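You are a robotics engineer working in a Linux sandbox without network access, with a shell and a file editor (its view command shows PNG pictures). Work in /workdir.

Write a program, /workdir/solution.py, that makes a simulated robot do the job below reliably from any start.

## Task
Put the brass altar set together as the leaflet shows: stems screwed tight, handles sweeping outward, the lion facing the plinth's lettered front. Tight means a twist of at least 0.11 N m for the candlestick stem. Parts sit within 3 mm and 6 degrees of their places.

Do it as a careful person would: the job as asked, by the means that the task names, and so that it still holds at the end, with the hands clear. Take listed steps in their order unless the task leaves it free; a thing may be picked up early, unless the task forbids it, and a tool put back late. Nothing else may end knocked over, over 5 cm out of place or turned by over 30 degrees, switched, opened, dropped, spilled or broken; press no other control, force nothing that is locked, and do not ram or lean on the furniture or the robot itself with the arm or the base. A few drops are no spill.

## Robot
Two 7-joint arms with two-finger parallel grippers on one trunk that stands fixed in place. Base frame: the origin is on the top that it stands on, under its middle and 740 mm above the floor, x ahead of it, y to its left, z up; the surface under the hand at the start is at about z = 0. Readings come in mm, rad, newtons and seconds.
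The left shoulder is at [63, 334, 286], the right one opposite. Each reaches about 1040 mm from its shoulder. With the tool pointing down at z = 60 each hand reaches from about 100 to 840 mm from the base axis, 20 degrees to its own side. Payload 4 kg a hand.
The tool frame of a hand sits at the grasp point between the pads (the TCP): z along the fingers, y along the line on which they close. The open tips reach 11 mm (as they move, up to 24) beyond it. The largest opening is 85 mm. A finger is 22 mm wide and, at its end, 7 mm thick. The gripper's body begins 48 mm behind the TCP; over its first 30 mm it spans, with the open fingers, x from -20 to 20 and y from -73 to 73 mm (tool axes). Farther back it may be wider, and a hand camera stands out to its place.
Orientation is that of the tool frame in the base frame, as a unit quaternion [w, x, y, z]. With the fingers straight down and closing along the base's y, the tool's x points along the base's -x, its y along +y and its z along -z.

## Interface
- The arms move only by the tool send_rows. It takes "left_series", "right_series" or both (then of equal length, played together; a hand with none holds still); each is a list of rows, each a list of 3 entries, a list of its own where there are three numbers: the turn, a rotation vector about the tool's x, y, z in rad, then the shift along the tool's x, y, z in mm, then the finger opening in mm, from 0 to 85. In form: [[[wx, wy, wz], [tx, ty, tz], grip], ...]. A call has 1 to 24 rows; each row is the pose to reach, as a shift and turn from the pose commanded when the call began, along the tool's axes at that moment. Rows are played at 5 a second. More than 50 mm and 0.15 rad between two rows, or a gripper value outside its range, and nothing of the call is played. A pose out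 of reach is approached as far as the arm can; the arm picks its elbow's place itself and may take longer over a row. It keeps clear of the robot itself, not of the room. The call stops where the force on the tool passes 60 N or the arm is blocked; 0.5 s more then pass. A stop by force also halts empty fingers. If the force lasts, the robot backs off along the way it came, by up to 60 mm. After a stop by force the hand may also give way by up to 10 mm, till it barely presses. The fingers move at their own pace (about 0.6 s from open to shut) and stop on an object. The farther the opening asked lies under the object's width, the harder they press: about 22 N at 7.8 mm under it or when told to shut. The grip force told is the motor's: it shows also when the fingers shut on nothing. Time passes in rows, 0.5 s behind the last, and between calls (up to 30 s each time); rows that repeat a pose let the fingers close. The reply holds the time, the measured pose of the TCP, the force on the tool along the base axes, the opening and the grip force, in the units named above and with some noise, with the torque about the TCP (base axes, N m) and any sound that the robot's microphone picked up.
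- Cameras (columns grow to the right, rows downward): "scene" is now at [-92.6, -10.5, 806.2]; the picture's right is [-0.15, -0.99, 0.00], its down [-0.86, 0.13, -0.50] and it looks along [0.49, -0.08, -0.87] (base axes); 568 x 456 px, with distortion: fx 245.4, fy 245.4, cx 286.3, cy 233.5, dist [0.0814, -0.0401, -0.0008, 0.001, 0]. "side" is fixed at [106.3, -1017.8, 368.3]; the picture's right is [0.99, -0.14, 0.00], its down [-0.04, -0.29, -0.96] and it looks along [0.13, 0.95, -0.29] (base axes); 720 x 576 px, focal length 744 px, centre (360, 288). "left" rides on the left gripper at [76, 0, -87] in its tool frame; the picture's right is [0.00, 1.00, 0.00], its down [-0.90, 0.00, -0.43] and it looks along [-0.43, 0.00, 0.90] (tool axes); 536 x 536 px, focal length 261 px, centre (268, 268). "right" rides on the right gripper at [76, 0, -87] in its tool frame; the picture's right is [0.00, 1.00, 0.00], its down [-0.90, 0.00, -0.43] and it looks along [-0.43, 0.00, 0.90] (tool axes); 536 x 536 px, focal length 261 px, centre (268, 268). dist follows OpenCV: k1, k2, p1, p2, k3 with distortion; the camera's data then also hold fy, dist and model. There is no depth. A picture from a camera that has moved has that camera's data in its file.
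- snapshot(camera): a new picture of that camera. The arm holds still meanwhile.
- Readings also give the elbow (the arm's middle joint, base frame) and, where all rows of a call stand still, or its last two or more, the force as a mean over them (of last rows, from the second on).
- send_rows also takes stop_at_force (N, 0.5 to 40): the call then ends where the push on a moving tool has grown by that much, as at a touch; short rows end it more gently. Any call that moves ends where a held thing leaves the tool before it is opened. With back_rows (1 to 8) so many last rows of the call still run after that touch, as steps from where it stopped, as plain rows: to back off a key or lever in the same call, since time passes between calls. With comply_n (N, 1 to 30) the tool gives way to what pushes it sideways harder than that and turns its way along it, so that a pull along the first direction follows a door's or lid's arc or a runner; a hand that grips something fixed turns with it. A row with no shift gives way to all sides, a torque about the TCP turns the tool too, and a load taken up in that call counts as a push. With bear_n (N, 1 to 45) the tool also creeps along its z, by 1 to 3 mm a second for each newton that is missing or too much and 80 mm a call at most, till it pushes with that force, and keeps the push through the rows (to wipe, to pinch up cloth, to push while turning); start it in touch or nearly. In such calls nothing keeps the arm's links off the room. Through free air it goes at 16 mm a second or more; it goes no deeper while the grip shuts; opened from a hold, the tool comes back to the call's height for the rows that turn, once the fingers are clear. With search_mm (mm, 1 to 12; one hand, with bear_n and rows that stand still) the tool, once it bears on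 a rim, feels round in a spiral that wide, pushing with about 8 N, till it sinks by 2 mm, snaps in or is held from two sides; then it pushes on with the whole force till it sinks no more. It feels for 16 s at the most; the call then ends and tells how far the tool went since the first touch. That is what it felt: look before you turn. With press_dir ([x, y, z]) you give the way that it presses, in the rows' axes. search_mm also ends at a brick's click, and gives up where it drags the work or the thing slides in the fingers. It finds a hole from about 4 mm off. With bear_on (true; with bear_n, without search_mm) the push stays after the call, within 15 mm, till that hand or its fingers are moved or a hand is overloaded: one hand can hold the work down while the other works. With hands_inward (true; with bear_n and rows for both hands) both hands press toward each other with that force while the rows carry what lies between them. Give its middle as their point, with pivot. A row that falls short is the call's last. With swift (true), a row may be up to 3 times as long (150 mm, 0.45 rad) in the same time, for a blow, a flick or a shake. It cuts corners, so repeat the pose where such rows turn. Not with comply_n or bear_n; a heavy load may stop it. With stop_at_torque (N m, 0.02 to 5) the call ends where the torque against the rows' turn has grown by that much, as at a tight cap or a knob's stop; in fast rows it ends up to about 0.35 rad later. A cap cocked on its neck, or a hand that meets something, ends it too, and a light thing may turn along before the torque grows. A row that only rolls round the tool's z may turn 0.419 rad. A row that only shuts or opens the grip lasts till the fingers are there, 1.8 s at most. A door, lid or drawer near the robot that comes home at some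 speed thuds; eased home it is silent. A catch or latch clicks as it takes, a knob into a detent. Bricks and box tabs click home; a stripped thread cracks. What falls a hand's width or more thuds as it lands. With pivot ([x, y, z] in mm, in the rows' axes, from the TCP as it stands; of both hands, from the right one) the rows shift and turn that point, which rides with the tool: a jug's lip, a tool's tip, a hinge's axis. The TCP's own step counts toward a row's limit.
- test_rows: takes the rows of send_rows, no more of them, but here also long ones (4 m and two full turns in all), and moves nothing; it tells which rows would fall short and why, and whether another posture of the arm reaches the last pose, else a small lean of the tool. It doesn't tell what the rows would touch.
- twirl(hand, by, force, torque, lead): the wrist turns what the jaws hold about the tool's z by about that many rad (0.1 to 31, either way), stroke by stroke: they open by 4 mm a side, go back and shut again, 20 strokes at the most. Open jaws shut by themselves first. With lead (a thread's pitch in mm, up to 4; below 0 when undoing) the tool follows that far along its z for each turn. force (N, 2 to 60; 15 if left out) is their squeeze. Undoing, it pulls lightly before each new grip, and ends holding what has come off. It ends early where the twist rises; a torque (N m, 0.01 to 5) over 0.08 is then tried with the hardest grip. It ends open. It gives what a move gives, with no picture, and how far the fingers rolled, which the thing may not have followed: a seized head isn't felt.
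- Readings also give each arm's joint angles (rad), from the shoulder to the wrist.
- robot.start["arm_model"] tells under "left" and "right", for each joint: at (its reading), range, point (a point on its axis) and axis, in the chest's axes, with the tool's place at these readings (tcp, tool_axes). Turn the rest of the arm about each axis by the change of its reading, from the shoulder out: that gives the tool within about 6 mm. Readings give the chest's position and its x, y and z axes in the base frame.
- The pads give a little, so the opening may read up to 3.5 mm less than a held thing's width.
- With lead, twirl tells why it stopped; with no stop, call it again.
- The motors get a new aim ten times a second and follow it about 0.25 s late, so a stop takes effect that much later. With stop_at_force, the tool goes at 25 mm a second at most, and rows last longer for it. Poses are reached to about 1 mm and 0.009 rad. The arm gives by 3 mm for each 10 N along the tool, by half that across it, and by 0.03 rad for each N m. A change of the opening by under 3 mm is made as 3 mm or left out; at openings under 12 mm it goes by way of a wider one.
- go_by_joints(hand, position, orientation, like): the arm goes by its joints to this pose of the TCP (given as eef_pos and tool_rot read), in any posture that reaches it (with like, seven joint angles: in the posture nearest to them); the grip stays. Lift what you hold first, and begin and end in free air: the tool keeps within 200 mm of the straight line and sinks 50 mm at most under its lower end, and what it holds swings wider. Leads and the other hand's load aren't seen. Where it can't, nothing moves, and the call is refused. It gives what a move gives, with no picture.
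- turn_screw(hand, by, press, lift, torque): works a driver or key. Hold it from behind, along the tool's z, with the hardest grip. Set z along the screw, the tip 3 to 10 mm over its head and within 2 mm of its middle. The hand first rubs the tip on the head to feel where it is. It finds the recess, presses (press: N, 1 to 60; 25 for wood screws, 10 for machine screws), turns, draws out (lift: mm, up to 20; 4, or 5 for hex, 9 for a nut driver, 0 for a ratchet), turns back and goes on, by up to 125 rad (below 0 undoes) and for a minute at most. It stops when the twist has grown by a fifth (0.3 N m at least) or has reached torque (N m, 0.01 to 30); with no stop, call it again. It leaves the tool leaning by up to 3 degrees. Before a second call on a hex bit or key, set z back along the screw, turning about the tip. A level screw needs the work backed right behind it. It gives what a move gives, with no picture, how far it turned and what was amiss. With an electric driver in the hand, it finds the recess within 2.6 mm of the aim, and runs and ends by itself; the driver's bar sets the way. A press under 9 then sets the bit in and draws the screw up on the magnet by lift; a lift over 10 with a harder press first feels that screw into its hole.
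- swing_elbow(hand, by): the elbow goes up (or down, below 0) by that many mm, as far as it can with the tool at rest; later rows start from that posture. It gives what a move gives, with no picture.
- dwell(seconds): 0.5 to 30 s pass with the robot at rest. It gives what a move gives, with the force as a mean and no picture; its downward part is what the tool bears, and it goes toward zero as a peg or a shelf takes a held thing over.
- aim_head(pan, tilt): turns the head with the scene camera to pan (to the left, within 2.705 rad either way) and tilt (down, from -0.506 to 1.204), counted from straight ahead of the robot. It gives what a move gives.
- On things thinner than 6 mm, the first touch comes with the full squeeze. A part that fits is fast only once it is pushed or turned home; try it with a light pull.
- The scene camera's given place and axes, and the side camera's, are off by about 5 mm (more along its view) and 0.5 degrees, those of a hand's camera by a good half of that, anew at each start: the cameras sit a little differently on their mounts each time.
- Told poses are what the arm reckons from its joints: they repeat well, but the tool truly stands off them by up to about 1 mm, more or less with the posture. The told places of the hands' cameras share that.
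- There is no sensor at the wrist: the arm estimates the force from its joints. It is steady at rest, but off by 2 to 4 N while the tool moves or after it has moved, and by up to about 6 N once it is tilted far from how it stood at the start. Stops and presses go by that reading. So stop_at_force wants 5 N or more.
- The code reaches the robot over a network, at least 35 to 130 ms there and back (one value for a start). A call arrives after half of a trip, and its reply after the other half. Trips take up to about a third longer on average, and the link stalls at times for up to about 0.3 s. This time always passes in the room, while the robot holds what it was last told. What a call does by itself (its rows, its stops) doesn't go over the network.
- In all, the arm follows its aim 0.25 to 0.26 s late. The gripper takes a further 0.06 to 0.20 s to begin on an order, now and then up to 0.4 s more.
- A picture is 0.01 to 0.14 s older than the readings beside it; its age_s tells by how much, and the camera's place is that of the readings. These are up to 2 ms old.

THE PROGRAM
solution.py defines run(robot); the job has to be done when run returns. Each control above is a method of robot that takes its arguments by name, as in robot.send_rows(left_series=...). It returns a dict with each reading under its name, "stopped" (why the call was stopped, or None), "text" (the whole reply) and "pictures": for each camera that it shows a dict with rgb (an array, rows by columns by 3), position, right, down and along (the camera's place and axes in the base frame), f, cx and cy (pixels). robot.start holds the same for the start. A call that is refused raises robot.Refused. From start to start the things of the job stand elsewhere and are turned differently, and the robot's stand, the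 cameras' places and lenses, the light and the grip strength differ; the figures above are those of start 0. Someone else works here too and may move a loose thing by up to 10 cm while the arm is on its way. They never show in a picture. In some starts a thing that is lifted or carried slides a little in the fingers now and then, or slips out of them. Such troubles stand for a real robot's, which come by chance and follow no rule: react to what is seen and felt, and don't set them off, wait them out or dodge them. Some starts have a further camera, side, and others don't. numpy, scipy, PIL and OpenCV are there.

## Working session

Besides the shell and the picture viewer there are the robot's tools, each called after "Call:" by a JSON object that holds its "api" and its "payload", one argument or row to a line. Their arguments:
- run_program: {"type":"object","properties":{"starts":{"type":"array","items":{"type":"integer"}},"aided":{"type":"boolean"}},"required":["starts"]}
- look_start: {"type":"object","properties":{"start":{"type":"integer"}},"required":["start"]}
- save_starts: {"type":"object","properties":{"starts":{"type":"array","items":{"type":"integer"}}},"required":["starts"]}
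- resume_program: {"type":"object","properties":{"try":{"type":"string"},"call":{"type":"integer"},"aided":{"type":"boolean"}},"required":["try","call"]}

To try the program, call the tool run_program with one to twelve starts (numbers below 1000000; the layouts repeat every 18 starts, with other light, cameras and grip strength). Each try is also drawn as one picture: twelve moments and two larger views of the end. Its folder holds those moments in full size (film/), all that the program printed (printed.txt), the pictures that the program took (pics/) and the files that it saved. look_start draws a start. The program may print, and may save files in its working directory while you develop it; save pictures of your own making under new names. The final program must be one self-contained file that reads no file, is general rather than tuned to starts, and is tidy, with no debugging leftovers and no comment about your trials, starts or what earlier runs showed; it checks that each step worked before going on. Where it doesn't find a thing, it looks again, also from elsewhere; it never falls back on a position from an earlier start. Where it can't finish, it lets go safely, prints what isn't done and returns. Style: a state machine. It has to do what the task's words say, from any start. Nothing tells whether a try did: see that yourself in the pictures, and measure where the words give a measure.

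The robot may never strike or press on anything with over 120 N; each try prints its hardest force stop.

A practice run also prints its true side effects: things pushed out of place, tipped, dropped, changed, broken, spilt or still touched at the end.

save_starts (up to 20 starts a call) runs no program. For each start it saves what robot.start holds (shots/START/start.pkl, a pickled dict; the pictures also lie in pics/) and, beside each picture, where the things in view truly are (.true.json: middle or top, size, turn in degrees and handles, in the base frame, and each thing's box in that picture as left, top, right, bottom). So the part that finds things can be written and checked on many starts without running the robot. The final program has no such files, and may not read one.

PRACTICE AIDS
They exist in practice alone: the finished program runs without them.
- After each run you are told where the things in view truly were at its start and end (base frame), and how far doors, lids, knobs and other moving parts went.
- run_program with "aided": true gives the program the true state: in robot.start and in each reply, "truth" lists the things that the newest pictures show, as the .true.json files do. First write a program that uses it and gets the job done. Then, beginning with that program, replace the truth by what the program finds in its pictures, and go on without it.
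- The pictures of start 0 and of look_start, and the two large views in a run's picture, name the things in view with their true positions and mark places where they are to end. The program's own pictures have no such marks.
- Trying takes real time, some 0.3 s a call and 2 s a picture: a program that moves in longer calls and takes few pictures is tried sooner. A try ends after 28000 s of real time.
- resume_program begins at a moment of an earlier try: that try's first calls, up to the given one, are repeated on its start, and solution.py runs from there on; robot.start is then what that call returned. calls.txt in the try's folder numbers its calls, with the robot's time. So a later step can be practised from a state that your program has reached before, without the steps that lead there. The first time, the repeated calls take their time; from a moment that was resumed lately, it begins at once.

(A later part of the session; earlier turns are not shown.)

```bash
cd /workdir && ls && wc -l src/*.py dev/*.py
```

```text
dev
pics
runs
shots
solution.py
src
src_015
src_016
src_017
start0
tools_list.py
v
    95 src/a_head.py
    73 src/b_mesh.py
   113 src/c_models.py
   514 src/d_vision.py
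   300 src/e_motion.py
   214 src/f_plan.py
   488 src/g_assembly.py
    79 dev/base0.py
    15 dev/drop.py
     5 dev/ed.py
    34 dev/env.py
    45 dev/fit2.py
    62 dev/fit3.py
    60 dev/fitshape.py
    24 dev/guard.py
    95 dev/log.py
    37 dev/looks.py
    14 dev/mont.py
    22 dev/probe.py
    20 dev/rect.py
    51 dev/shapes0.py
    23 dev/shapes1.py
    25 dev/stats.py
    14 dev/t_crop.py
    11 dev/t_leaf.py
    13 dev/t_load.py
    12 dev/t_oracle.py
    35 dev/t_plan.py
    41 dev/t_seated.py
    17 dev/t_side.py
    38 dev/t_survey.py
    11 dev/tmp.py
     8 dev/track.py
    20 dev/world.py
    28 dev/x1.py
    25 dev/x2.py
    30 dev/x3.py
    27 dev/x4.py
  2738 total
```

```bash
cd /workdir && cat src/a_head.py src/b_mesh.py src/c_models.py
```

```text
"""Assemble the brass altar set: urn, handles, lion lid, stems, drip pans and sockets, in the leaflet's order.

Every part has a 3D model whose edges are fitted to the hand cameras' pictures, on the table, in the fingers and
in its place. Grasps and paths are chosen against a model of the hands, the arms and the things on the table.
A state machine (class Assembly) takes each part through look, pick, fit and check, and starts it over when a
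check fails. Lengths are in mm, angles in rad, poses are 4 x 4 matrices in the base frame.
"""
import collections
import contextlib
import functools
import itertools

import cv2
import numpy as np
from scipy.spatial import cKDTree
from scipy.spatial.transform import Rotation

UP = np.array([0.0, 0.0, 1.0])
HANDS = ("left", "right")


# ---------------------------------------------------------------- poses

def pose(position=(0, 0, 0), turn=(0, 0, 0)):
    """Pose from a position and a rotation vector or matrix."""
    T = np.eye(4)
    T[:3, :3] = turn if np.ndim(turn) == 2 else Rotation.from_rotvec(np.array(turn, float)).as_matrix()
    T[:3, 3] = position
    return T


def shift(x=0.0, y=0.0, z=0.0):
    return pose((x, y, z), np.eye(3))


def spin(x=0.0, y=0.0, z=0.0):
    return pose(turn=(x, y, z))


def about_y(angle):
    c, s = np.cos(angle), np.sin(angle)
    return np.array([[c, 0, s], [0, 1, 0], [-s, 0, c]])


def about_z(angle):
    c, s = np.cos(angle), np.sin(angle)
    return np.array([[c, -s, 0], [s, c, 0], [0, 0, 1]])


def swing(start, end):
    """The rotation vector of the shortest turn that takes one direction to another."""
    axis = np.cross(start, end)
    return unit(axis) * np.arctan2(norm(axis), start @ end)


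def lifted(T, height):
    return shift(z=height) @ T


def inverse(T):
    return np.linalg.inv(T)


def place(T, points):
    return np.asarray(points, float) @ T[:3, :3].T + T[:3, 3]


def turn_of(T):
    return Rotation.from_matrix(T[:3, :3]).as_rotvec()


def yaw_of(T):
    return np.arctan2(T[1, 0], T[0, 0])


def lean_of(T):
    """Angle between a pose's z axis and the vertical."""
    return np.arccos(np.clip(T[2, 2], -1, 1))


def norm(v):
    return np.linalg.norm(v, axis=-1)


def unit(v):
    return v / np.maximum(norm(v), 1e-12)[..., None]


def wrap(angle):
    return (angle + np.pi) % (2 * np.pi) - np.pi


def distance(A, B):
    return norm(A[:3, 3] - B[:3, 3])


# ---------------------------------------------------------------- meshes

class Solid:
    """A closed surface through a series of rings; capped at both ends unless the series is a loop."""

    def __init__(self, rings, loop=False):
        self.rings = np.asarray(rings, float)
        count, n = self.rings.shape[:2]
        index = np.arange(count * n).reshape(count, n)
        below, above = (index, np.roll(index, -1, 0)) if loop else (index[:-1], index[1:])
        faces = [np.stack([below, np.roll(below, -1, 1), np.roll(above, -1, 1)], -1),
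                 np.stack([below, np.roll(above, -1, 1), above], -1)]
        if not loop:
            faces += [np.stack([np.roll(index[0], -1), index[0], np.full(n, count * n)], -1),
                      np.stack([index[-1], np.roll(index[-1], -1), np.full(n, count * n + 1)], -1)]
        self.points = np.vstack([self.rings.reshape(-1, 3), self.rings[[0, -1]].mean(1)])
        self.faces = np.vstack([f.reshape(-1, 3) for f in faces])
        if np.linalg.det(self.points[self.faces]).sum() < 0:
            self.faces = self.faces[:, ::-1]


def lathe(profile, at=np.eye(4), sides=40, loop=False):
    """A turned solid from its (radius, height) profile."""
    a = np.arange(sides) * 2 * np.pi / sides
    return Solid([place(at, np.c_[r * np.cos(a), r * np.sin(a), np.full(sides, z)]) for r, z in profile], loop)


def block(sections, at=np.eye(4)):
    """A solid of rectangular sections, each (half length, half width, height)."""
    return Solid([place(at, [(-x, -y, z), (x, -y, z), (x, y, z), (-x, y, z)]) for x, y, z in sections])


def egg(centre, radii, pitch=0.0, sides=14):
    a = np.linspace(0.2, np.pi - 0.2, sides // 2 + 1)
    return lathe(np.c_[np.sin(a), -np.cos(a)], pose(centre, (pitch, 0, 0)) @ np.diag([*radii, 1]), sides)


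class Shape:
    """Solids joined into one rigid thing, with points along all edges and over the surface."""

    def __init__(self, *solids, spacing=1.5):
        self.solids = solids
        starts = np.cumsum([0] + [len(s.points) for s in solids])
        self.points = np.vstack([s.points for s in solids])
        self.faces = np.vstack([s.faces + start for s, start in zip(solids, starts)])
        self.corners = self.points[self.faces]
        areas = np.cross(self.corners[:, 1] - self.corners[:, 0], self.corners[:, 2] - self.corners[:, 0])
        self.normals = unit(areas)
        self.low, self.high = self.points.min(0), self.points.max(0)
        self.middle = (self.low + self.high) / 2
        self.radius = norm(self.points - self.middle).max()
        self.slabs = [s.rings[i:i + 2].reshape(-1, 3) for s in solids for i in range(len(s.rings) - 1)]

        ends = np.sort(np.stack([self.faces, np.roll(self.faces, -1, 1)], -1).reshape(-1, 2), 1)
        order = np.lexsort(ends.T)
        ends, sides = ends[order[::2]], (order // 3).reshape(-1, 2)
        bend = (self.normals[sides[:, 0]] * self.normals[sides[:, 1]]).sum(1)
        ends, sides, bend = ends[bend < 0.99999], sides[bend < 0.99999], bend[bend < 0.99999]
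        span = self.points[ends[:, 1]] - self.points[ends[:, 0]]
        counts = np.ceil(norm(span) / spacing).astype(int)
        edge = np.repeat(np.arange(len(ends)), counts)
        along = np.concatenate([(np.arange(c) + 0.5) / c for c in counts])
        self.edge_points = self.points[ends[edge, 0]] + span[edge] * along[:, None]
        self.edge_ways, self.edge_sides, self.edge_sharp = unit(span)[edge], sides[edge], bend[edge] < 0.7

        random = np.random.default_rng(0)
        weights = norm(areas)
        picks = random.choice(len(weights), int(weights.sum() / spacing ** 2 / 4) + 1, p=weights / weights.sum())
        skin = np.einsum("ij,ijk->ik", random.dirichlet((1, 1, 1), len(picks)), self.corners[picks])
        cloud = np.vstack([self.points, self.edge_points, skin])
        self.cloud = cloud[np.unique(np.round(cloud / (2.5 * spacing)), axis=0, return_index=True)[1]]


# ---------------------------------------------------------------- the hand

TOOL_DOWN = spin(y=np.pi)
CAMERA = pose((76.3, 0, -86.8), np.array([[0, 1, 0], [-0.90283, 0, -0.43], [-0.43, 0, 0.90283]]).T)


def tip_reach(opening):
    """How far the finger tips stand beyond the TCP."""
    return np.sqrt(57.15 ** 2 - (opening / 2 - 6.2) ** 2) - 33.15


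def hand_boxes(opening):
    """Boxes (pose, half sizes) in the tool frame that cover the hand; the first two are the pads."""
    def box(x0, x1, y0, y1, z0, z1):
        return shift((x0 + x1) / 2, (y0 + y1) / 2, (z0 + z1) / 2), np.abs([x1 - x0, y1 - y0, z1 - z0]) / 2

    def link(y0, z0, y1, z1, width, thickness):
        return (pose((0, (y0 + y1) / 2, (z0 + z1) / 2), (np.arctan2(y0 - y1, z1 - z0), 0, 0)),
                np.array([width, thickness, np.hypot(y1 - y0, z1 - z0) + thickness]) / 2)

    half, tip = opening / 2, tip_reach(opening)
    fingers = [(box(-11, 11, s * half, s * (half + 7), tip - 37.5, tip),
                box(-7.5, 7.5, s * (half + 7), s * (half + 13), tip - 38, tip - 6),
                link(s * (half + 7), tip - 42, s * (half + 26), tip - 51, 29, 13),
                link(s * (half + 26), tip - 51, s * (61 + opening / 14), -65 - opening / 4, 29, 13),
                link(s * (half + 7), tip - 43, s * 12.7, -78, 37, 13)) for s in (-1, 1)]
    return [*itertools.chain(*zip(*fingers)),
            box(-16, 16, -43, 43, -100, -48), box(-38, 38, -38, 38, -190, -98), box(-46, 46, -46, 46, -355, -190),
            box(-58, -33, -16, 16, -123, -82), box(60, 98, -15, 15, -117, -82), box(30, 62, -6, 6, -128, -102),
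            box(35, 82, -47, 47, -178, -128)]


def hand_screens(tool, opening, margin=1.2):
    """The fingers and the palm as things that hide what lies behind them; a little larger, but not between the pads."""
    solids = [block([(x + margin, y + margin, -z - margin), (x + margin, y + margin, z + margin)], T)
              for T, (x, y, z) in hand_boxes(opening + 2.5 * margin)[:11]]
    return [Thing("hand", tool, shape=Shape(*solids, spacing=50))]


# ---------------------------------------------------------------- the parts (front is -y, z is up when assembled)

PLINTH_TOP, FOOT_X, FOOT_TOP, LEG_CIRCLE, STAND_TOP = 22.0, 110.0, 52.0, 30.0, 20.0
PIN_LENGTH, LUG_X, LUG_TOP, URN_TOP, PLUG_LENGTH, STEM_SHOULDER, PAN_FLOOR = 8.0, 49.0, 78.0, 102.0, 6.0, 77.0, 3.0
TENON_LENGTH, STUD_LENGTH, PEG_LENGTH = 11.0, 9.0, 13.0
LEGS = [spin(z=a) @ shift(LEG_CIRCLE) for a in np.radians([-90, 30, 150])]


def foot_solid(at):
    return lathe([(32, 22), (32, 26.7), (25, 38), (12, 48), (12, FOOT_TOP), (2.9, FOOT_TOP), (2.9, 59.5), (1.8, 61)], at)


def plinth_solids():
    rings = [lathe([(7.6, 21), (7.6, 22.5), (3.7, 22.5), (3.7, 22.05)], leg, 20) for leg in LEGS]
    return [block([(150, 55, 0), (150, 55, PLINTH_TOP)]), foot_solid(shift(-FOOT_X)), foot_solid(shift(FOOT_X)), *rings]


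def urn_solids():
    body = lathe([(14, 32), (30.3, 37.6), (38.2, 47.9), (41.7, 55.5), (41.7, 68), (37.6, 73), (24, 82), (24, 98.1),
                  (26, 99), (26, URN_TOP), (19.9, URN_TOP), (19.9, 66), (14, 56), (6, 51)])
    leg = [(2.2, 0), (3.2, 1.2), (3.2, PIN_LENGTH), (7, PIN_LENGTH), (7, 12.7), (4.7, 17), (6.3, 29.8), (9.4, 40), (6.4, 46)]
    lug = [(9.8, 8.3, 62.3), (9.8, 8.3, LUG_TOP), (4.5, 4.5, LUG_TOP), (4.5, 4.5, 66)]
    return [body, *(lathe(leg, at, 16) for at in LEGS), block(lug, shift(-LUG_X)), block(lug, shift(LUG_X))]


def handle_solids(at=np.eye(4)):
    """The handle sweeps toward +x; its origin is where the tenon leaves it."""
    sections = [(8.7, 0, -7.6, 0), (3.9, 20.3, -9.8, 22.4), (6.4, 33.9, -6.4, 41.1), (12.5, 42.8, 0.8, 53.9),
                (23.5, 46.8, 14.9, 60.7)]
    blade = Solid([place(at, [(a, -5.8, b), (c, -5.8, d), (c, 5.8, d), (a, 5.8, b)]) for a, b, c, d in sections])
    return [blade, block([(2.9, 2.9, -TENON_LENGTH), (4, 4, -9), (4, 4, 1)], at)]


def lid_solids():
    dome = lathe([(18.5, 0), (19.5, PLUG_LENGTH), (26.5, PLUG_LENGTH), (26.5, 9.2), (23.5, 14.8), (18.3, 19.4), (8.1, 23.5)])
    lion = [egg((0, 3.4, 30.4), (8.7, 10.1, 8.4)), egg((0, -1.2, 40.6), (6.7, 6.3, 9.9)),
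            egg((0, -1.7, 52.1), (9.3, 6.8, 8.4)), egg((0, -6, 52.5), (7.8, 7.1, 6.6)),
            egg((0, -12.5, 50.1), (4.1, 3.1, 3.8)), egg((0, 13.5, 40.2), (3.7, 3.8, 8.7), -0.29)]
    for side in (-1, 1):
        lion += [egg((6 * side, -4.5, 60.2), (2.1, 1.2, 3.2), sides=8),
                 lathe([(2.6, 0), (2.6, 19.3)], pose((4.9 * side, -9.4, 22.4), (-0.177, 0, 0)), 8)]
    vents = [egg((19.85 * np.cos(a), 19.85 * np.sin(a), 17.2), (2.3, 2.3, 1.2), sides=8) for a in np.arange(8) * np.pi / 4]
    return [dome, *lion, *vents]


def leaflet_solids():
    """A board that leans back on two fins."""
    fins = [Solid([[(x + dx, *corner) for corner in ((-92, 0), (52, 0), (22, 210))] for dx in (-1, 1)]) for x in (-120, 120)]
    return [Solid([LEAFLET_BOARD, LEAFLET_BOARD + (0, 3, 0)]), *fins]


LEAFLET_BOARD = np.array([(-210, -96, 0), (210, -96, 0), (210, 50, 265), (-210, 50, 265)], float)
RACK_SLOTS = [shift(-40, 0, STAND_TOP), shift(25, 0, STAND_TOP)]
STAND = block([(60, 22.5, 0), (60, 22.5, STAND_TOP)])
SHAPES = {
    "plinth": Shape(*plinth_solids()),
    "feet": Shape(*plinth_solids()[1:], spacing=4),
    "leaflet": Shape(*leaflet_solids(), spacing=4),
    "urn": Shape(*urn_solids()),
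    "handle": Shape(*handle_solids(), spacing=1),
    "stand": Shape(STAND),
    "rack": Shape(STAND, *handle_solids(RACK_SLOTS[0]), *handle_solids(RACK_SLOTS[1])),
    "lid": Shape(*lid_solids()),
    "stem": Shape(lathe([(3.1, 10), (3.1, 0), (14, 0), (14, 11.1), (8, 15.2), (7.2, 21.3), (13.5, 30.4), (13.5, 44.3),
                         (7, 54.5), (6, 66.4), (10.9, 72.6), (10.9, STEM_SHOULDER), (3.9, STEM_SHOULDER), (3.9, 87.5),
                         (2.4, 90)]), spacing=1),
    "pan": Shape(lathe([(4.35, 0), (10, 0), (27, 4.4), (27, 12.6), (24.5, 12.6), (24.5, 4.8), (4.35, PAN_FLOOR)],
                       loop=True)),
    "socket": Shape(lathe([(4.3, 10), (4.3, 0), (10.3, 0), (10.3, 3.3), (9.5, 6.7), (11.3, 13.3), (11.3, 27.2), (13.4, 30.6),
                           (13.4, 31), (11.8, 31), (9.4, 15)]), spacing=1),
}
ROUND = ("stem", "pan", "socket")
```

```bash
cd /workdir && cat src/d_vision.py
```

```text
# ---------------------------------------------------------------- pictures and edge fitting

class Thing:
    """A shape at a pose. If it has a base (what it sits in or on, or is held by), it moves with that."""

    def __init__(self, kind, T, base=None, shape=None):
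        self.kind, self.shape = kind, shape or SHAPES[kind]
        self.put(T, base)

    def put(self, T, base=None):
        self.base, self.T = base, T

    @property
    def T(self):
        return self.local if self.base is None else self.base.T @ self.local

    @T.setter
    def T(self, T):
        self.local = T if self.base is None else inverse(self.base.T) @ T

    @property
    def bases(self):
        return [] if self.base is None else [self.base, *self.base.bases]

    @property
    def middle(self):
        return place(self.T, self.shape.middle)

    @property
    def bottom(self):
        return place(self.T, self.shape.points)[:, 2].min()

    @property
    def level(self):
        """Whether it stands on the table, upright or on its head."""
        return abs(self.T[2, 2]) > 0.997 and abs(self.bottom) < 4


def besides(things, thing):
    return [other for other in things if other is not thing]


def brass_parts(things):
    """Those of the things that show yellow; of the plinth, its feet."""
    return [Thing("feet", thing.T) if thing.kind == "plinth" else thing for thing in things if thing.kind != "leaflet"]


def camera_pose(picture):
    axes = np.array([picture["right"], picture["down"], picture["along"]], float).T
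    return pose(picture["position"], Rotation.from_matrix(axes).as_matrix())


class View:
    """One picture, with the pose of its camera (x right, y down, z along the view)."""

    def __init__(self, picture, mount=None, screens=()):
        rgb = np.ascontiguousarray(picture["rgb"][..., :3])
        self.f, self.centre = picture["f"], np.array([picture["cx"], picture["cy"]]) - 0.5
        if picture.get("dist") is not None:
            K = np.array([[self.f, 0, self.centre[0]], [0, picture.get("fy", self.f), self.centre[1]], [0, 0, 1]])
            rgb = cv2.undistort(rgb, K, np.array(picture["dist"], float), None, K * [1, self.f / K[1, 1], 1] ** np.eye(3))
        self.told = camera_pose(picture)
        self.mount = np.eye(4) if mount is None else mount
        self.screens = list(screens)
        self.size = np.array(rgb.shape[1::-1])
        self.colour = rgb.astype(np.float32) / self.white(rgb)
        red, green, blue = cv2.split(cv2.GaussianBlur(self.colour, (0, 0), 0.7))
        self.yellow = (green - blue) / (red + green + blue + 0.06)
        self.redness = (red - green) / (red + green + blue + 0.06)
        self.screened = self.silhouette(self.screens)
        self.brass = (self.yellow > 0.075) & (self.redness < 0.09 + 0.9 * self.yellow) & ~self.screened

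    @staticmethod
    def white(rgb):
        """The colour of the table's top: the usual one among the bright and nearly grey pixels."""
        pixels = rgb[::4, ::4].reshape(-1, 3).astype(np.float32)
        grey = pixels[np.ptp(pixels, axis=1) < 0.22 * pixels.max(1) + 1]
        if len(grey) < 50:
            return np.float32([170, 170, 170])
        level = grey.sum(1)
        return np.maximum(np.median(grey[level >= 0.75 * np.percentile(level, 97)], axis=0), 40)

    @property
    def T(self):
        return self.told @ self.mount

    def project(self, points):
        """Pixels and depths of points."""
        local = place(inverse(self.T), points)
        return self.f * local[..., :2] / np.maximum(local[..., 2:], 1.0) + self.centre, local[..., 2]

    def inside(self, pixels, border=0):
        return ((pixels >= border) & (pixels <= self.size - 1 - border)).all(-1)

    def ground(self, pixels, height):
        """Where the rays through pixels meet a level plane."""
        local = (np.asarray(pixels, float) - self.centre) / self.f
        rays = np.concatenate([local, np.ones_like(local[..., :1])], -1) @ self.T[:3, :3].T
        return self.T[:3, 3] + rays * (height - self.T[2, 3]) / np.minimum(rays[..., 2:], -1e-3)

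    def silhouette(self, things, corner=(0, 0), size=None):
        """Mask of things in the picture, or in a window of it."""
        mask = np.zeros(tuple(self.size if size is None else size)[::-1], np.uint8)
        for thing in things:
            slabs = thing.shape.slabs
            pixels, depth = self.project(place(thing.T, np.vstack(slabs)))
            pixels = np.clip((pixels - corner) * 8, -8e4, 8e4).round().astype(np.int32)
            start = 0
            for slab in slabs:
                span = slice(start, start + len(slab))
                start += len(slab)
                if depth[span].max() > 10:
                    cv2.fillConvexPoly(mask, cv2.convexHull(pixels[span]), 1, cv2.LINE_8, 3)
        return mask.astype(bool)

    def hidden(self, points, things):
        """Which points lie behind any of the things."""
        eye = self.T[:3, 3]
        rays = points - eye
        lengths = norm(rays)
        hidden = np.zeros(len(points), bool)
        for thing in things:
            to_middle = thing.middle - eye
            near = np.flatnonzero(~hidden & (norm(np.cross(rays, to_middle)) < thing.shape.radius * lengths))
            if not len(near):
                continue
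            back = inverse(thing.T)
            corners = thing.shape.corners - place(back, eye)
            offsets = (thing.shape.normals * corners[:, 0]).sum(1)
            corners, normals, offsets = corners[offsets < 0], thing.shape.normals[offsets < 0], offsets[offsets < 0]
            ways = (unit(rays[near]) @ thing.T[:3, :3]).astype(np.float32)
            within = np.ones((len(near), len(corners)), bool)
            for i in range(3):
                within &= ways @ np.cross(corners[:, i], corners[:, i - 1]).T.astype(np.float32) >= 0
            ray, face = np.nonzero(within)
            reach = offsets[face] / np.minimum((ways[ray] * normals[face]).sum(1), -1e-9)
            hidden[near[ray[reach < lengths[near[ray]] - 1.0]]] = True
        return hidden

    def edges(self, thing, others=(), gap=2.5):
        """Indices of a thing's edge points that show in this picture, about gap pixels apart."""
        shape = thing.shape
        eye = place(inverse(thing.T), self.T[:3, 3])
        front = ((eye - shape.corners[:, 0]) * shape.normals).sum(1) > 0
        facing = front[shape.edge_sides].sum(1)
        index = np.flatnonzero((facing == 1) | ((facing == 2) & shape.edge_sharp))
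        points = place(thing.T, shape.edge_points[index])
        pixels, depth = self.project(points)
        across = norm(np.cross(unit(shape.edge_points[index] - eye), shape.edge_ways[index]))
        keep = np.flatnonzero(self.inside(pixels, 4) & (depth > 25) & (across > 0.25))
        keep = keep[np.unique(np.round(pixels[keep] / gap) @ [1, 4096], return_index=True)[1]]
        return index[keep[~self.hidden(points[keep], [thing, *others, *self.screens])]]

    def match(self, thing, index, reach, masks=None):
        """Look across each edge point for an edge in the picture, up to reach pixels away.

        With masks (of the thing, and of other brass), only the outline counts, and only where yellow ends.
        Gives the points, how far off the edges lie (pixels), how that changes as a point moves, a weight,
        and the edges' normals in the picture.
        """
        points = place(thing.T, thing.shape.edge_points[index])
        pixels, depth = self.project(points)
        ways = unit(self.project(points + 0.1 * thing.shape.edge_ways[index] @ thing.T[:3, :3].T)[0] - pixels)
        normals = ways[:, ::-1] * [1, -1]
        steps = np.arange(-reach - 1.5, reach + 1.6, 0.5)

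        def across(image, offsets):
            grids = [(pixels + side * ways)[:, None] + offsets[:, None] * normals[:, None] for side in (-1, 0, 1)]
            return sum(cv2.remap(image, grid.astype(np.float32), None, cv2.INTER_CUBIC,
                                 borderMode=cv2.BORDER_REPLICATE) for grid in grids) / 3

        if masks is None:
            profile = across(self.colour, steps)
            slope, faint = norm(profile[:, 2:] - profile[:, :-2]), 0.05
        else:
            own, other = (across(mask, np.array([-2.0, 2.0])) > 0.5 for mask in masks)
            outward = (own[:, 0].astype(int) - own[:, 1]) * ~(other & ~own).any(1)
            profile = across(self.yellow, steps) * outward[:, None]
            slope, faint = np.maximum(profile[:, :-2] - profile[:, 2:], 0), 0.015
        slope = (slope[:, :-2] + 2 * slope[:, 1:-1] + slope[:, 2:]) / 4
        before, here, after, steps = slope[:, :-2], slope[:, 1:-1], slope[:, 2:], steps[3:-3]
        merit = ((here >= before) & (here > after)) * here / (here + 1.6 * faint) * np.exp(-(steps / reach) ** 2)
        rows, best = np.arange(len(index)), merit.argmax(1)
        before, here, after = before[rows, best], here[rows, best], after[rows, best]
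        misses = steps[best] + 0.25 * (before - after) / np.minimum(before - 2 * here + after, -1e-6)
        weights = np.where(merit[rows, best] > 0, here ** 2 / (here ** 2 + faint ** 2), 0)
        towards = (normals * (pixels - self.centre)).sum(1, keepdims=True)
        slopes = np.hstack([normals * self.f, -towards]) / depth[:, None] @ self.T[:3, :3].T
        return points, np.where(weights > 0, misses, reach), slopes, weights, normals

    def contrast(self, thing, others=()):
        """How much more brass a thing's silhouette is than the band around it, and how much of it is in view."""
        centre, depth = self.project(thing.middle)
        reach = 1.5 * thing.shape.radius * self.f / max(depth, 30) + 6
        corner, end = np.clip([centre - reach, centre + reach], 0, self.size).astype(int)
        if (end - corner).min() < 4:
            return 0.0, 0.0
        window = np.s_[corner[1]:end[1], corner[0]:end[0]]
        mask = self.silhouette([thing], corner, end - corner)
        seen = ~self.screened[window] & ~grown(self.silhouette(brass_parts(others), corner, end - corner), 1)
        inner, band = ~grown(~mask, 1) & seen, grown(mask, 4) & ~grown(mask, 1) & seen
        if min(inner.sum(), band.sum()) < 12:
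            return 0.0, 0.0
        brass = self.brass[window]
        return brass[inner].mean() - brass[band].mean(), np.sqrt(inner.sum()) * seen[mask].mean()


def grown(mask, pixels):
    disc = cv2.getStructuringElement(cv2.MORPH_ELLIPSE, (2 * pixels + 1,) * 2)
    return cv2.dilate(mask.astype(np.uint8), disc).astype(bool)


# How far a thing is expected to turn about three axes and to shift along them, and the reaches of a fit's rounds.
FIXED = (1e-4,) * 6
ON_TABLE = (1e-4, 1e-4, 0.5, 20, 20, 0.4)
TUMBLED = (0.06, 0.06, 0.5, 20, 20, 2)
IN_PLACE = (0.004, 0.004, 0.006, 0.3, 0.3, 0.2)
ASKEW = (0.06, 0.06, 0.06, 2, 2, 2)
IN_FINGERS = (0.01, 0.015, 0.02, 0.25, 0.3, 0.35)
SHAKEN = (0.025, 0.05, 0.025, 0.6, 0.35, 1.5)
COARSE, MEDIUM, FINE = (12, 8, 5, 3, 2, 1.5, 1.5), (5, 3, 2, 1.5, 1.5), (3, 2, 1.5, 1.5)


def fit(thing, views, freedom=ON_TABLE, reaches=FINE, others=(), axes=np.eye(3), mount=None):
    """Move a thing until its edges lie on the pictures' edges; gives the share of its edges that then match.

    The others hide parts of it, and those that ride on it count with it. With mount, the correction to the pose
    of the views' camera is adjusted too, in place. Edges of all directions weigh alike in the share.
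    """
    stiffness = np.diag(np.array([*freedom, 0.008, 0.008, 0.008, 4, 4, 4][:6 if mount is None else 12]) ** -2.0)
    if thing.kind in ROUND:
        stiffness[:3, :3] += 1e4 * np.outer(thing.T[:3, 2] @ axes, thing.T[:3, 2] @ axes)
    moved = np.zeros(len(stiffness))
    everything = [thing, *besides(others, thing)]
    group = [other for other in everything if other is thing or thing in other.bases]
    for count, reach in enumerate(reaches):
        if count == 0 or reaches[count - 1] >= 3:
            shown = [(view, member, view.edges(member, besides(everything, member))) for view in views for member in group]
            shown = [entry for entry in shown if len(entry[2]) >= 8]
            if not shown:
                return 0.0
        centre, matches = thing.middle, []
        for view, member, index in shown:
            masks = None
            if reach > 3 and member.kind != "plinth":
                masks = [view.silhouette(things).astype(np.float32)
                         for things in ([member], brass_parts(besides(everything, member)))]
            points, miss, slopes, weight, normal = view.match(member, index, reach, masks)
            row = [np.cross(points - centre, slopes) @ axes, slopes @ axes]
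            if mount is not None:
                camera = view.T
                row += [-np.cross(points - camera[:3, 3], slopes) @ camera[:3, :3], -slopes @ camera[:3, :3]]
            matches.append((np.hstack(row), miss, weight, normal))
        rows, misses, weights, normals = map(np.concatenate, zip(*matches))
        step = np.zeros(len(moved))
        for scale in (0.7, 0.4, 0.25):
            trust = weights / (1 + ((misses - rows @ step) / (scale * reach)) ** 2) ** 2 / max(1, reach / 2) ** 2
            weighted = rows.T * trust
            step = np.linalg.solve(weighted @ rows + stiffness, weighted @ misses - stiffness @ moved)
        moved += step
        thing.T = pose(centre + axes @ step[3:6], axes @ step[:3]) @ pose(-centre) @ thing.T
        if mount is not None:
            mount[:] = mount @ pose(step[9:], step[6:9])
    hits = (np.abs(misses - rows @ step) < 0.8) * np.minimum(1, 2 * weights)
    return np.sqrt(max(0.0, np.linalg.det(normals.T * hits @ normals)) / np.linalg.det(normals.T @ normals + np.eye(2)))


def nearest_views(thing, views, count=5):
    views = [view for view in views if view.inside(view.project(thing.middle)[0], 6)]
    return sorted(views, key=lambda view: norm(view.T[:3, 3] - thing.middle))[:count]


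def contrast(thing, views, others):
    """How much more brass than its surroundings a thing is in the pictures; high if they can't tell."""
    contrasts = [view.contrast(thing, besides(others, thing)) for view in nearest_views(thing, views)]
    values, weights = np.transpose([*contrasts, (0.7, 2.0)])
    return max(0.0, np.average(values, weights=weights))


def evidence(thing, views, others=(), tumbled=False):
    """Fit a guess and tell how well the pictures bear it out, from 0 to 1. Unusual poses count a little less."""
    tumbled = tumbled or not thing.level
    share = fit(thing, nearest_views(thing, views), TUMBLED if tumbled else ON_TABLE, COARSE, others)
    return np.sqrt(share) * contrast(thing, views, others) - 0.04 * tumbled - 0.04 * (thing.T[2, 2] < -0.9)


# ---------------------------------------------------------------- finding things

def resting(kind, T):
    """A pose turned as T, in which a part touches the table and has its middle over the origin."""
    shape, T = SHAPES[kind], pose(turn=T[:3, :3])
    return pose(-place(T, shape.middle) * [1, 1, 0] - place(T, shape.points)[:, 2].min() * UP) @ T


def rests(kind, tilts, bearings=(0,)):
    """Poses on the table of a part that is tipped over by the tilts toward the bearings (degrees)."""
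    return [resting(kind, spin(y=tilt) @ spin(z=-bearing)) for tilt in np.radians(tilts) for bearing in np.radians(bearings)]


LAID_OUT = {kind: rests(kind, (0, 91) if kind == "stem" else (0,))
            for kind in ("urn", "lid", "stem", "pan", "socket", "rack", "stand")}
FALLEN = {
    "urn": rests("urn", (90, 70, 114), (90, 270, 50, 130, 230, 310)) + rests("urn", (140,), (40, 140, 220, 320))
    + rests("urn", (180,)),
    "handle": rests("handle", (90,), (90, 270)) + rests("handle", (72,)) + rests("handle", (100,), (180,)),
    "lid": rests("lid", (108,), range(0, 360, 45)),
    "stem": rests("stem", (91,)),
    "pan": rests("pan", (180,)),
    "socket": rests("socket", (86, 180)),
}
FLOORS = {"plinth": PLINTH_TOP, "stand": STAND_TOP}
ANYHOW = {kind: LAID_OUT.get(kind, [])[:1] + poses for kind, poses in FALLEN.items()}


def yaw_choices(kind, T, count):
    return [0.0] if kind in ROUND and abs(T[2, 2]) > 0.99 else np.arange(count) * 2 * np.pi / count


def floors(spot, known):
    """The heights that something near a spot may rest at."""
    return [0, *(FLOORS[thing.kind] for thing in known if thing.kind in FLOORS
                 and (np.abs(place(inverse(thing.T), spot)[:2]) < thing.shape.high[:2] + 20).all())]


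def guesses(view, poses, known):
    """Things whose silhouettes are like the brass patches that the known things don't account for.

    poses gives, for each kind that is sought, the ways in which it may rest.
    """
    explained = grown(view.silhouette(brass_parts(known)), 2)
    mask = cv2.morphologyEx(view.brass.astype(np.uint8), cv2.MORPH_CLOSE, np.ones((3, 3), np.uint8)) & ~explained
    _, labels, boxes, centres = cv2.connectedComponentsWithStats(mask.astype(np.uint8))
    blind = view.screened | explained
    found = []
    for label, (area, centre) in enumerate(zip(boxes[1:, 4], centres[1:]), 1):
        spot = view.ground(centre, 20)
        scale = view.f / max(view.project(spot)[1], 1)
        if not (150 < area / scale ** 2 < 16000 and area > 25 and on_table(spot)):
            continue
        corner = np.maximum(centre - 110 * scale, 0).astype(int)
        end = np.minimum(centre + 110 * scale, view.size).astype(int)
        window = np.s_[corner[1]:end[1], corner[0]:end[0]]
        patch, seen = labels[window] == label, ~blind[window]

        def likeness(kind, T):
            height = place(T, SHAPES[kind].middle)[2]
            thing = Thing(kind, pose(view.ground(centre, height) * [1, 1, 0]) @ T)
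            drawn = view.silhouette([thing], corner, end - corner)
            moments = cv2.moments((drawn & seen).astype(np.uint8))
            if not moments["m00"]:
                return 0.0, thing
            middle = np.array([moments["m10"], moments["m01"]]) / moments["m00"] + corner
            thing.T = pose(view.ground(centre, height) - view.ground(middle, height)) @ thing.T
            drawn = np.roll(drawn, np.round(centre - middle).astype(int), (1, 0)) & seen
            return np.count_nonzero(drawn & patch) / np.count_nonzero(drawn | patch), thing

        ranked = []
        for kind, floor in itertools.product(poses, floors(spot, known)):
            for rest in poses[kind] if 0.25 < area / scale ** 2 / SHAPES[kind].radius ** 2 < 4.5 else ():
                tries = sorted(((*likeness(kind, pose((0, 0, floor), (0, 0, yaw)) @ rest), yaw)
                                for yaw in yaw_choices(kind, rest, 24)), key=lambda entry: -entry[0])
                ranked += tries[:1] + [entry for entry in tries if abs(wrap(entry[2] - tries[0][2])) > 1.5][:1]
        ranked.sort(key=lambda entry: -entry[0])
        found += [thing for value, thing, _ in ranked[:4] if value > max(0.5, ranked[0][0] - 0.15)]
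    return found


def alike(a, b, reach):
    """Whether two things are the same kind in nearly the same pose."""
    between = inverse(a.T) @ b.T
    angle = lean_of(between) if a.kind in ROUND else norm(turn_of(between))
    return a.kind == b.kind and norm(a.middle - b.middle) < reach and angle < 0.2


def overlap(a, b):
    """Whether either thing's middle lies within the other's box."""
    return any((np.abs(place(inverse(q.T), p.middle) - q.shape.middle) < (q.shape.high - q.shape.low) / 2 + 3).all()
               or norm((p.middle - q.middle)[:2]) < 15 for p, q in ((a, b), (b, a)))


def lookalikes(thing):
    """The poses of a thing that are easily taken for its own, beginning with that."""
    centre = pose(thing.middle)
    turns = [spin(z=yaw) for yaw in yaw_choices(thing.kind, thing.T, 8 if thing.kind == "lid" and thing.T[2, 2] > 0.9 else 2)]
    if thing.kind in ("pan", "socket") and len(turns) == 1:
        turns.append(spin(y=np.pi))
    return [centre @ turn @ inverse(centre) @ thing.T for turn in turns]


def settle(thing, views, others, lead=0.0):
    """Give a thing the lookalike pose that the pictures bear out best, if by a lead; it may also lie aslant."""
    tries = [Thing(thing.kind, T) for T in lookalikes(thing)]
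    scores = [evidence(guess, views, besides(others, thing)) for guess in tries]
    best = np.argmax(scores) if max(scores) > scores[0] + lead else 0
    thing.T, free = tries[best].T, Thing(thing.kind, tries[best].T)
    if thing.level and evidence(free, views, besides(others, thing), True) > scores[best] + 0.03:
        thing.T = free.T


def detect(views, wanted, known, poses, least=0.4):
    """The wanted kinds of things (each as often as it is listed) that the pictures show besides the known ones."""
    poses = {kind: poses[kind] for kind in poses if kind in wanted}
    tried, rated = [], []
    for view in views if poses else ():
        for thing in guesses(view, poses, known):
            if not any(alike(thing, other, 5) for other in tried):
                tried += [Thing(thing.kind, thing.T), thing]
                rated.append((evidence(thing, views, known), thing))
    found, wanted = [], list(wanted)
    for score, thing in sorted(rated, key=lambda entry: -entry[0]):
        if score > least and thing.kind in wanted and not any(overlap(thing, other) for other in found):
            found.append(thing)
            wanted.remove(thing.kind)
    for thing in found:
        settle(thing, views, [*known, *found])
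    return found


def detect_plinth(views, riders=()):
    """The plinth's pose, from its dark red top; its three holes, or the parts that ride on it, tell its front."""
    tried, rated = [], []
    for view in views:
        red = (view.redness > 0.08) & (view.yellow < 0.05) & (view.colour[..., 0] < 0.9) & ~view.screened
        red = cv2.morphologyEx(red.astype(np.uint8), cv2.MORPH_OPEN, np.ones((2, 2), np.uint8))
        red = cv2.morphologyEx(red, cv2.MORPH_CLOSE, np.ones((9, 9), np.uint8))
        for outline in cv2.findContours(red, cv2.RETR_EXTERNAL, cv2.CHAIN_APPROX_SIMPLE)[0]:
            points = view.ground(outline[:, 0], 0.7 * PLINTH_TOP)[:, :2].astype(np.float32)
            centre, sides, degrees = cv2.minAreaRect(points)
            if not (on_table(centre) and 270 < max(sides) < 345 and 85 < min(sides) < 150):
                continue
            for flip in (0, np.pi):
                start = pose((*centre, 0), (0, 0, np.radians(degrees) + np.pi / 2 * (sides[1] > sides[0]) + flip))
                plinth = Thing("plinth", start)
                if not any(alike(plinth, other, 8) for other in tried):
                    parts = [Thing(part.kind, start @ inverse(part.bases[-1].T) @ part.T, plinth) for part in riders]
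                    rated.append((fit(plinth, views, reaches=COARSE, others=parts), plinth.T))
                    tried += [Thing("plinth", start), plinth]
    share, T = max(rated, key=lambda entry: entry[0], default=(0, None))
    return T if share > 0.3 else None


def detect_handles(stand, views, others, least):
    """The handles that stand in the stand's slots, whichever way round it is, the surest first."""
    rated = []
    for flip, slot in itertools.product((0, np.pi), RACK_SLOTS):
        handle = Thing("handle", stand.T @ spin(z=flip) @ slot, stand)
        rated.append((fit(handle, nearest_views(handle, views), IN_PLACE, FINE, others), flip, handle))
    rated.sort(key=lambda entry: -entry[0])
    return [handle for share, flip, handle in rated if share > least and flip == rated[0][1]]


def detect_seated(seat, views, others):
    """The part that the pictures show in a seat, at home or askew; None if they show none."""
    home = Thing(seat.kind, seat.T)
    share = fit(home, views, IN_PLACE, FINE, others)
    tries = [Thing(seat.kind, lifted(seat.T, height * seat.depth)) for height in (0, 0.5, 1)]
    shares = [fit(guess, views, ASKEW, MEDIUM, others) for guess in tries]
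    part, share = (tries[np.argmax(shares)], max(shares)) if max(shares) > share + 0.1 else (home, share)
    return part if share > 0.42 and share * contrast(part, views, others) > 0.3 else None


def detect_load(part, contact, view, others):
    """Fit a held part to its hand's picture; it may have slid down, or swung about its contact with the pads.

    Tells how well the picture bears it out.
    """
    def attempt(T, freedom, reaches):
        guess = Thing(part.kind, T)
        share = fit(guess, [view], freedom, reaches, others, part.base.T[:3, :3])
        return share * min(1.0, 0.3 + contrast(guess, [view], others)), guess.T

    pivot = pose(place(part.T, contact), part.base.T[:3, :3])
    slid = [lifted(part.T, -drop) for drop in range(2, 42, 2)]
    swung = [pivot @ spin(y=angle) @ inverse(pivot) @ part.T for angle in np.arange(-1.2, 1.21, 0.06)]
    score, best = attempt(part.T, IN_FINGERS, FINE)
    for poses in (slid, swung):
        if score < 0.75:
            likely = sorted((attempt(T, IN_FINGERS, (3,)) for T in poses), key=lambda entry: -entry[0])[:4]
            other, T = max((attempt(T, SHAKEN, MEDIUM) for _, T in likely), key=lambda entry: entry[0])
            score, best = (other, T) if other > score + 0.07 else (score, best)
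    part.T = best
    return score


def detect_leaflets(view):
    """The leaflets that stand along the far side of the work, from their outlines in the head's picture."""
    grey = cv2.GaussianBlur(np.log(view.colour + 0.1), (0, 0), 0.9)
    slopes = np.stack([cv2.Sobel(grey, cv2.CV_32F, *order) / 8 for order in ((1, 0), (0, 1))], -1)
    bearings = np.arange(12) * np.pi / 12
    strength = norm(np.moveaxis(slopes @ [np.cos(bearings), np.sin(bearings)], 2, -1))
    strength = np.maximum(strength - np.roll(strength, 6, -1), 0)
    strength = strength / (strength + 0.02)
    spots = np.stack(np.meshgrid(np.arange(440, 680, 5), np.arange(-900, 900, 5), [0]), -1).reshape(-1, 3)
    best, yaws = np.zeros(len(spots)), np.zeros(len(spots))
    for yaw in np.add.outer([-np.pi / 2, np.pi / 2], np.arange(-0.27, 0.28, 0.03)).ravel():
        corners = view.project(spots[:, None] + place(spin(z=yaw), LEAFLET_BOARD))[0].astype(np.float32)
        sides = np.roll(corners, -1, 1) - corners
        across = np.round(np.arctan2(sides[..., 0], -sides[..., 1]) * 12 / np.pi).astype(int) % 12
        pixels = np.round(corners + np.linspace(0.03, 0.97, 14)[:, None, None, None] * sides).astype(int)
        x, y = np.moveaxis(np.clip(pixels, 0, view.size - 1), -1, 0)
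        score = np.sqrt((strength[y, x, across] * view.inside(pixels)).mean(0)).mean(1) ** 2
        best, yaws = np.maximum(score, best), np.where(score > best, yaw, yaws)
    leaflets = []
    for _ in range(3):
        i = best.argmax()
        if best[i] > 0.42:
            leaflets.append(Thing("leaflet", pose(spots[i], (0, 0, yaws[i]))))
        best[np.abs(spots[:, 1] - spots[i, 1]) < 400] = 0
    return leaflets


def on_table(point):
    return -60 < point[0] < 620 and abs(point[1]) < 800
```

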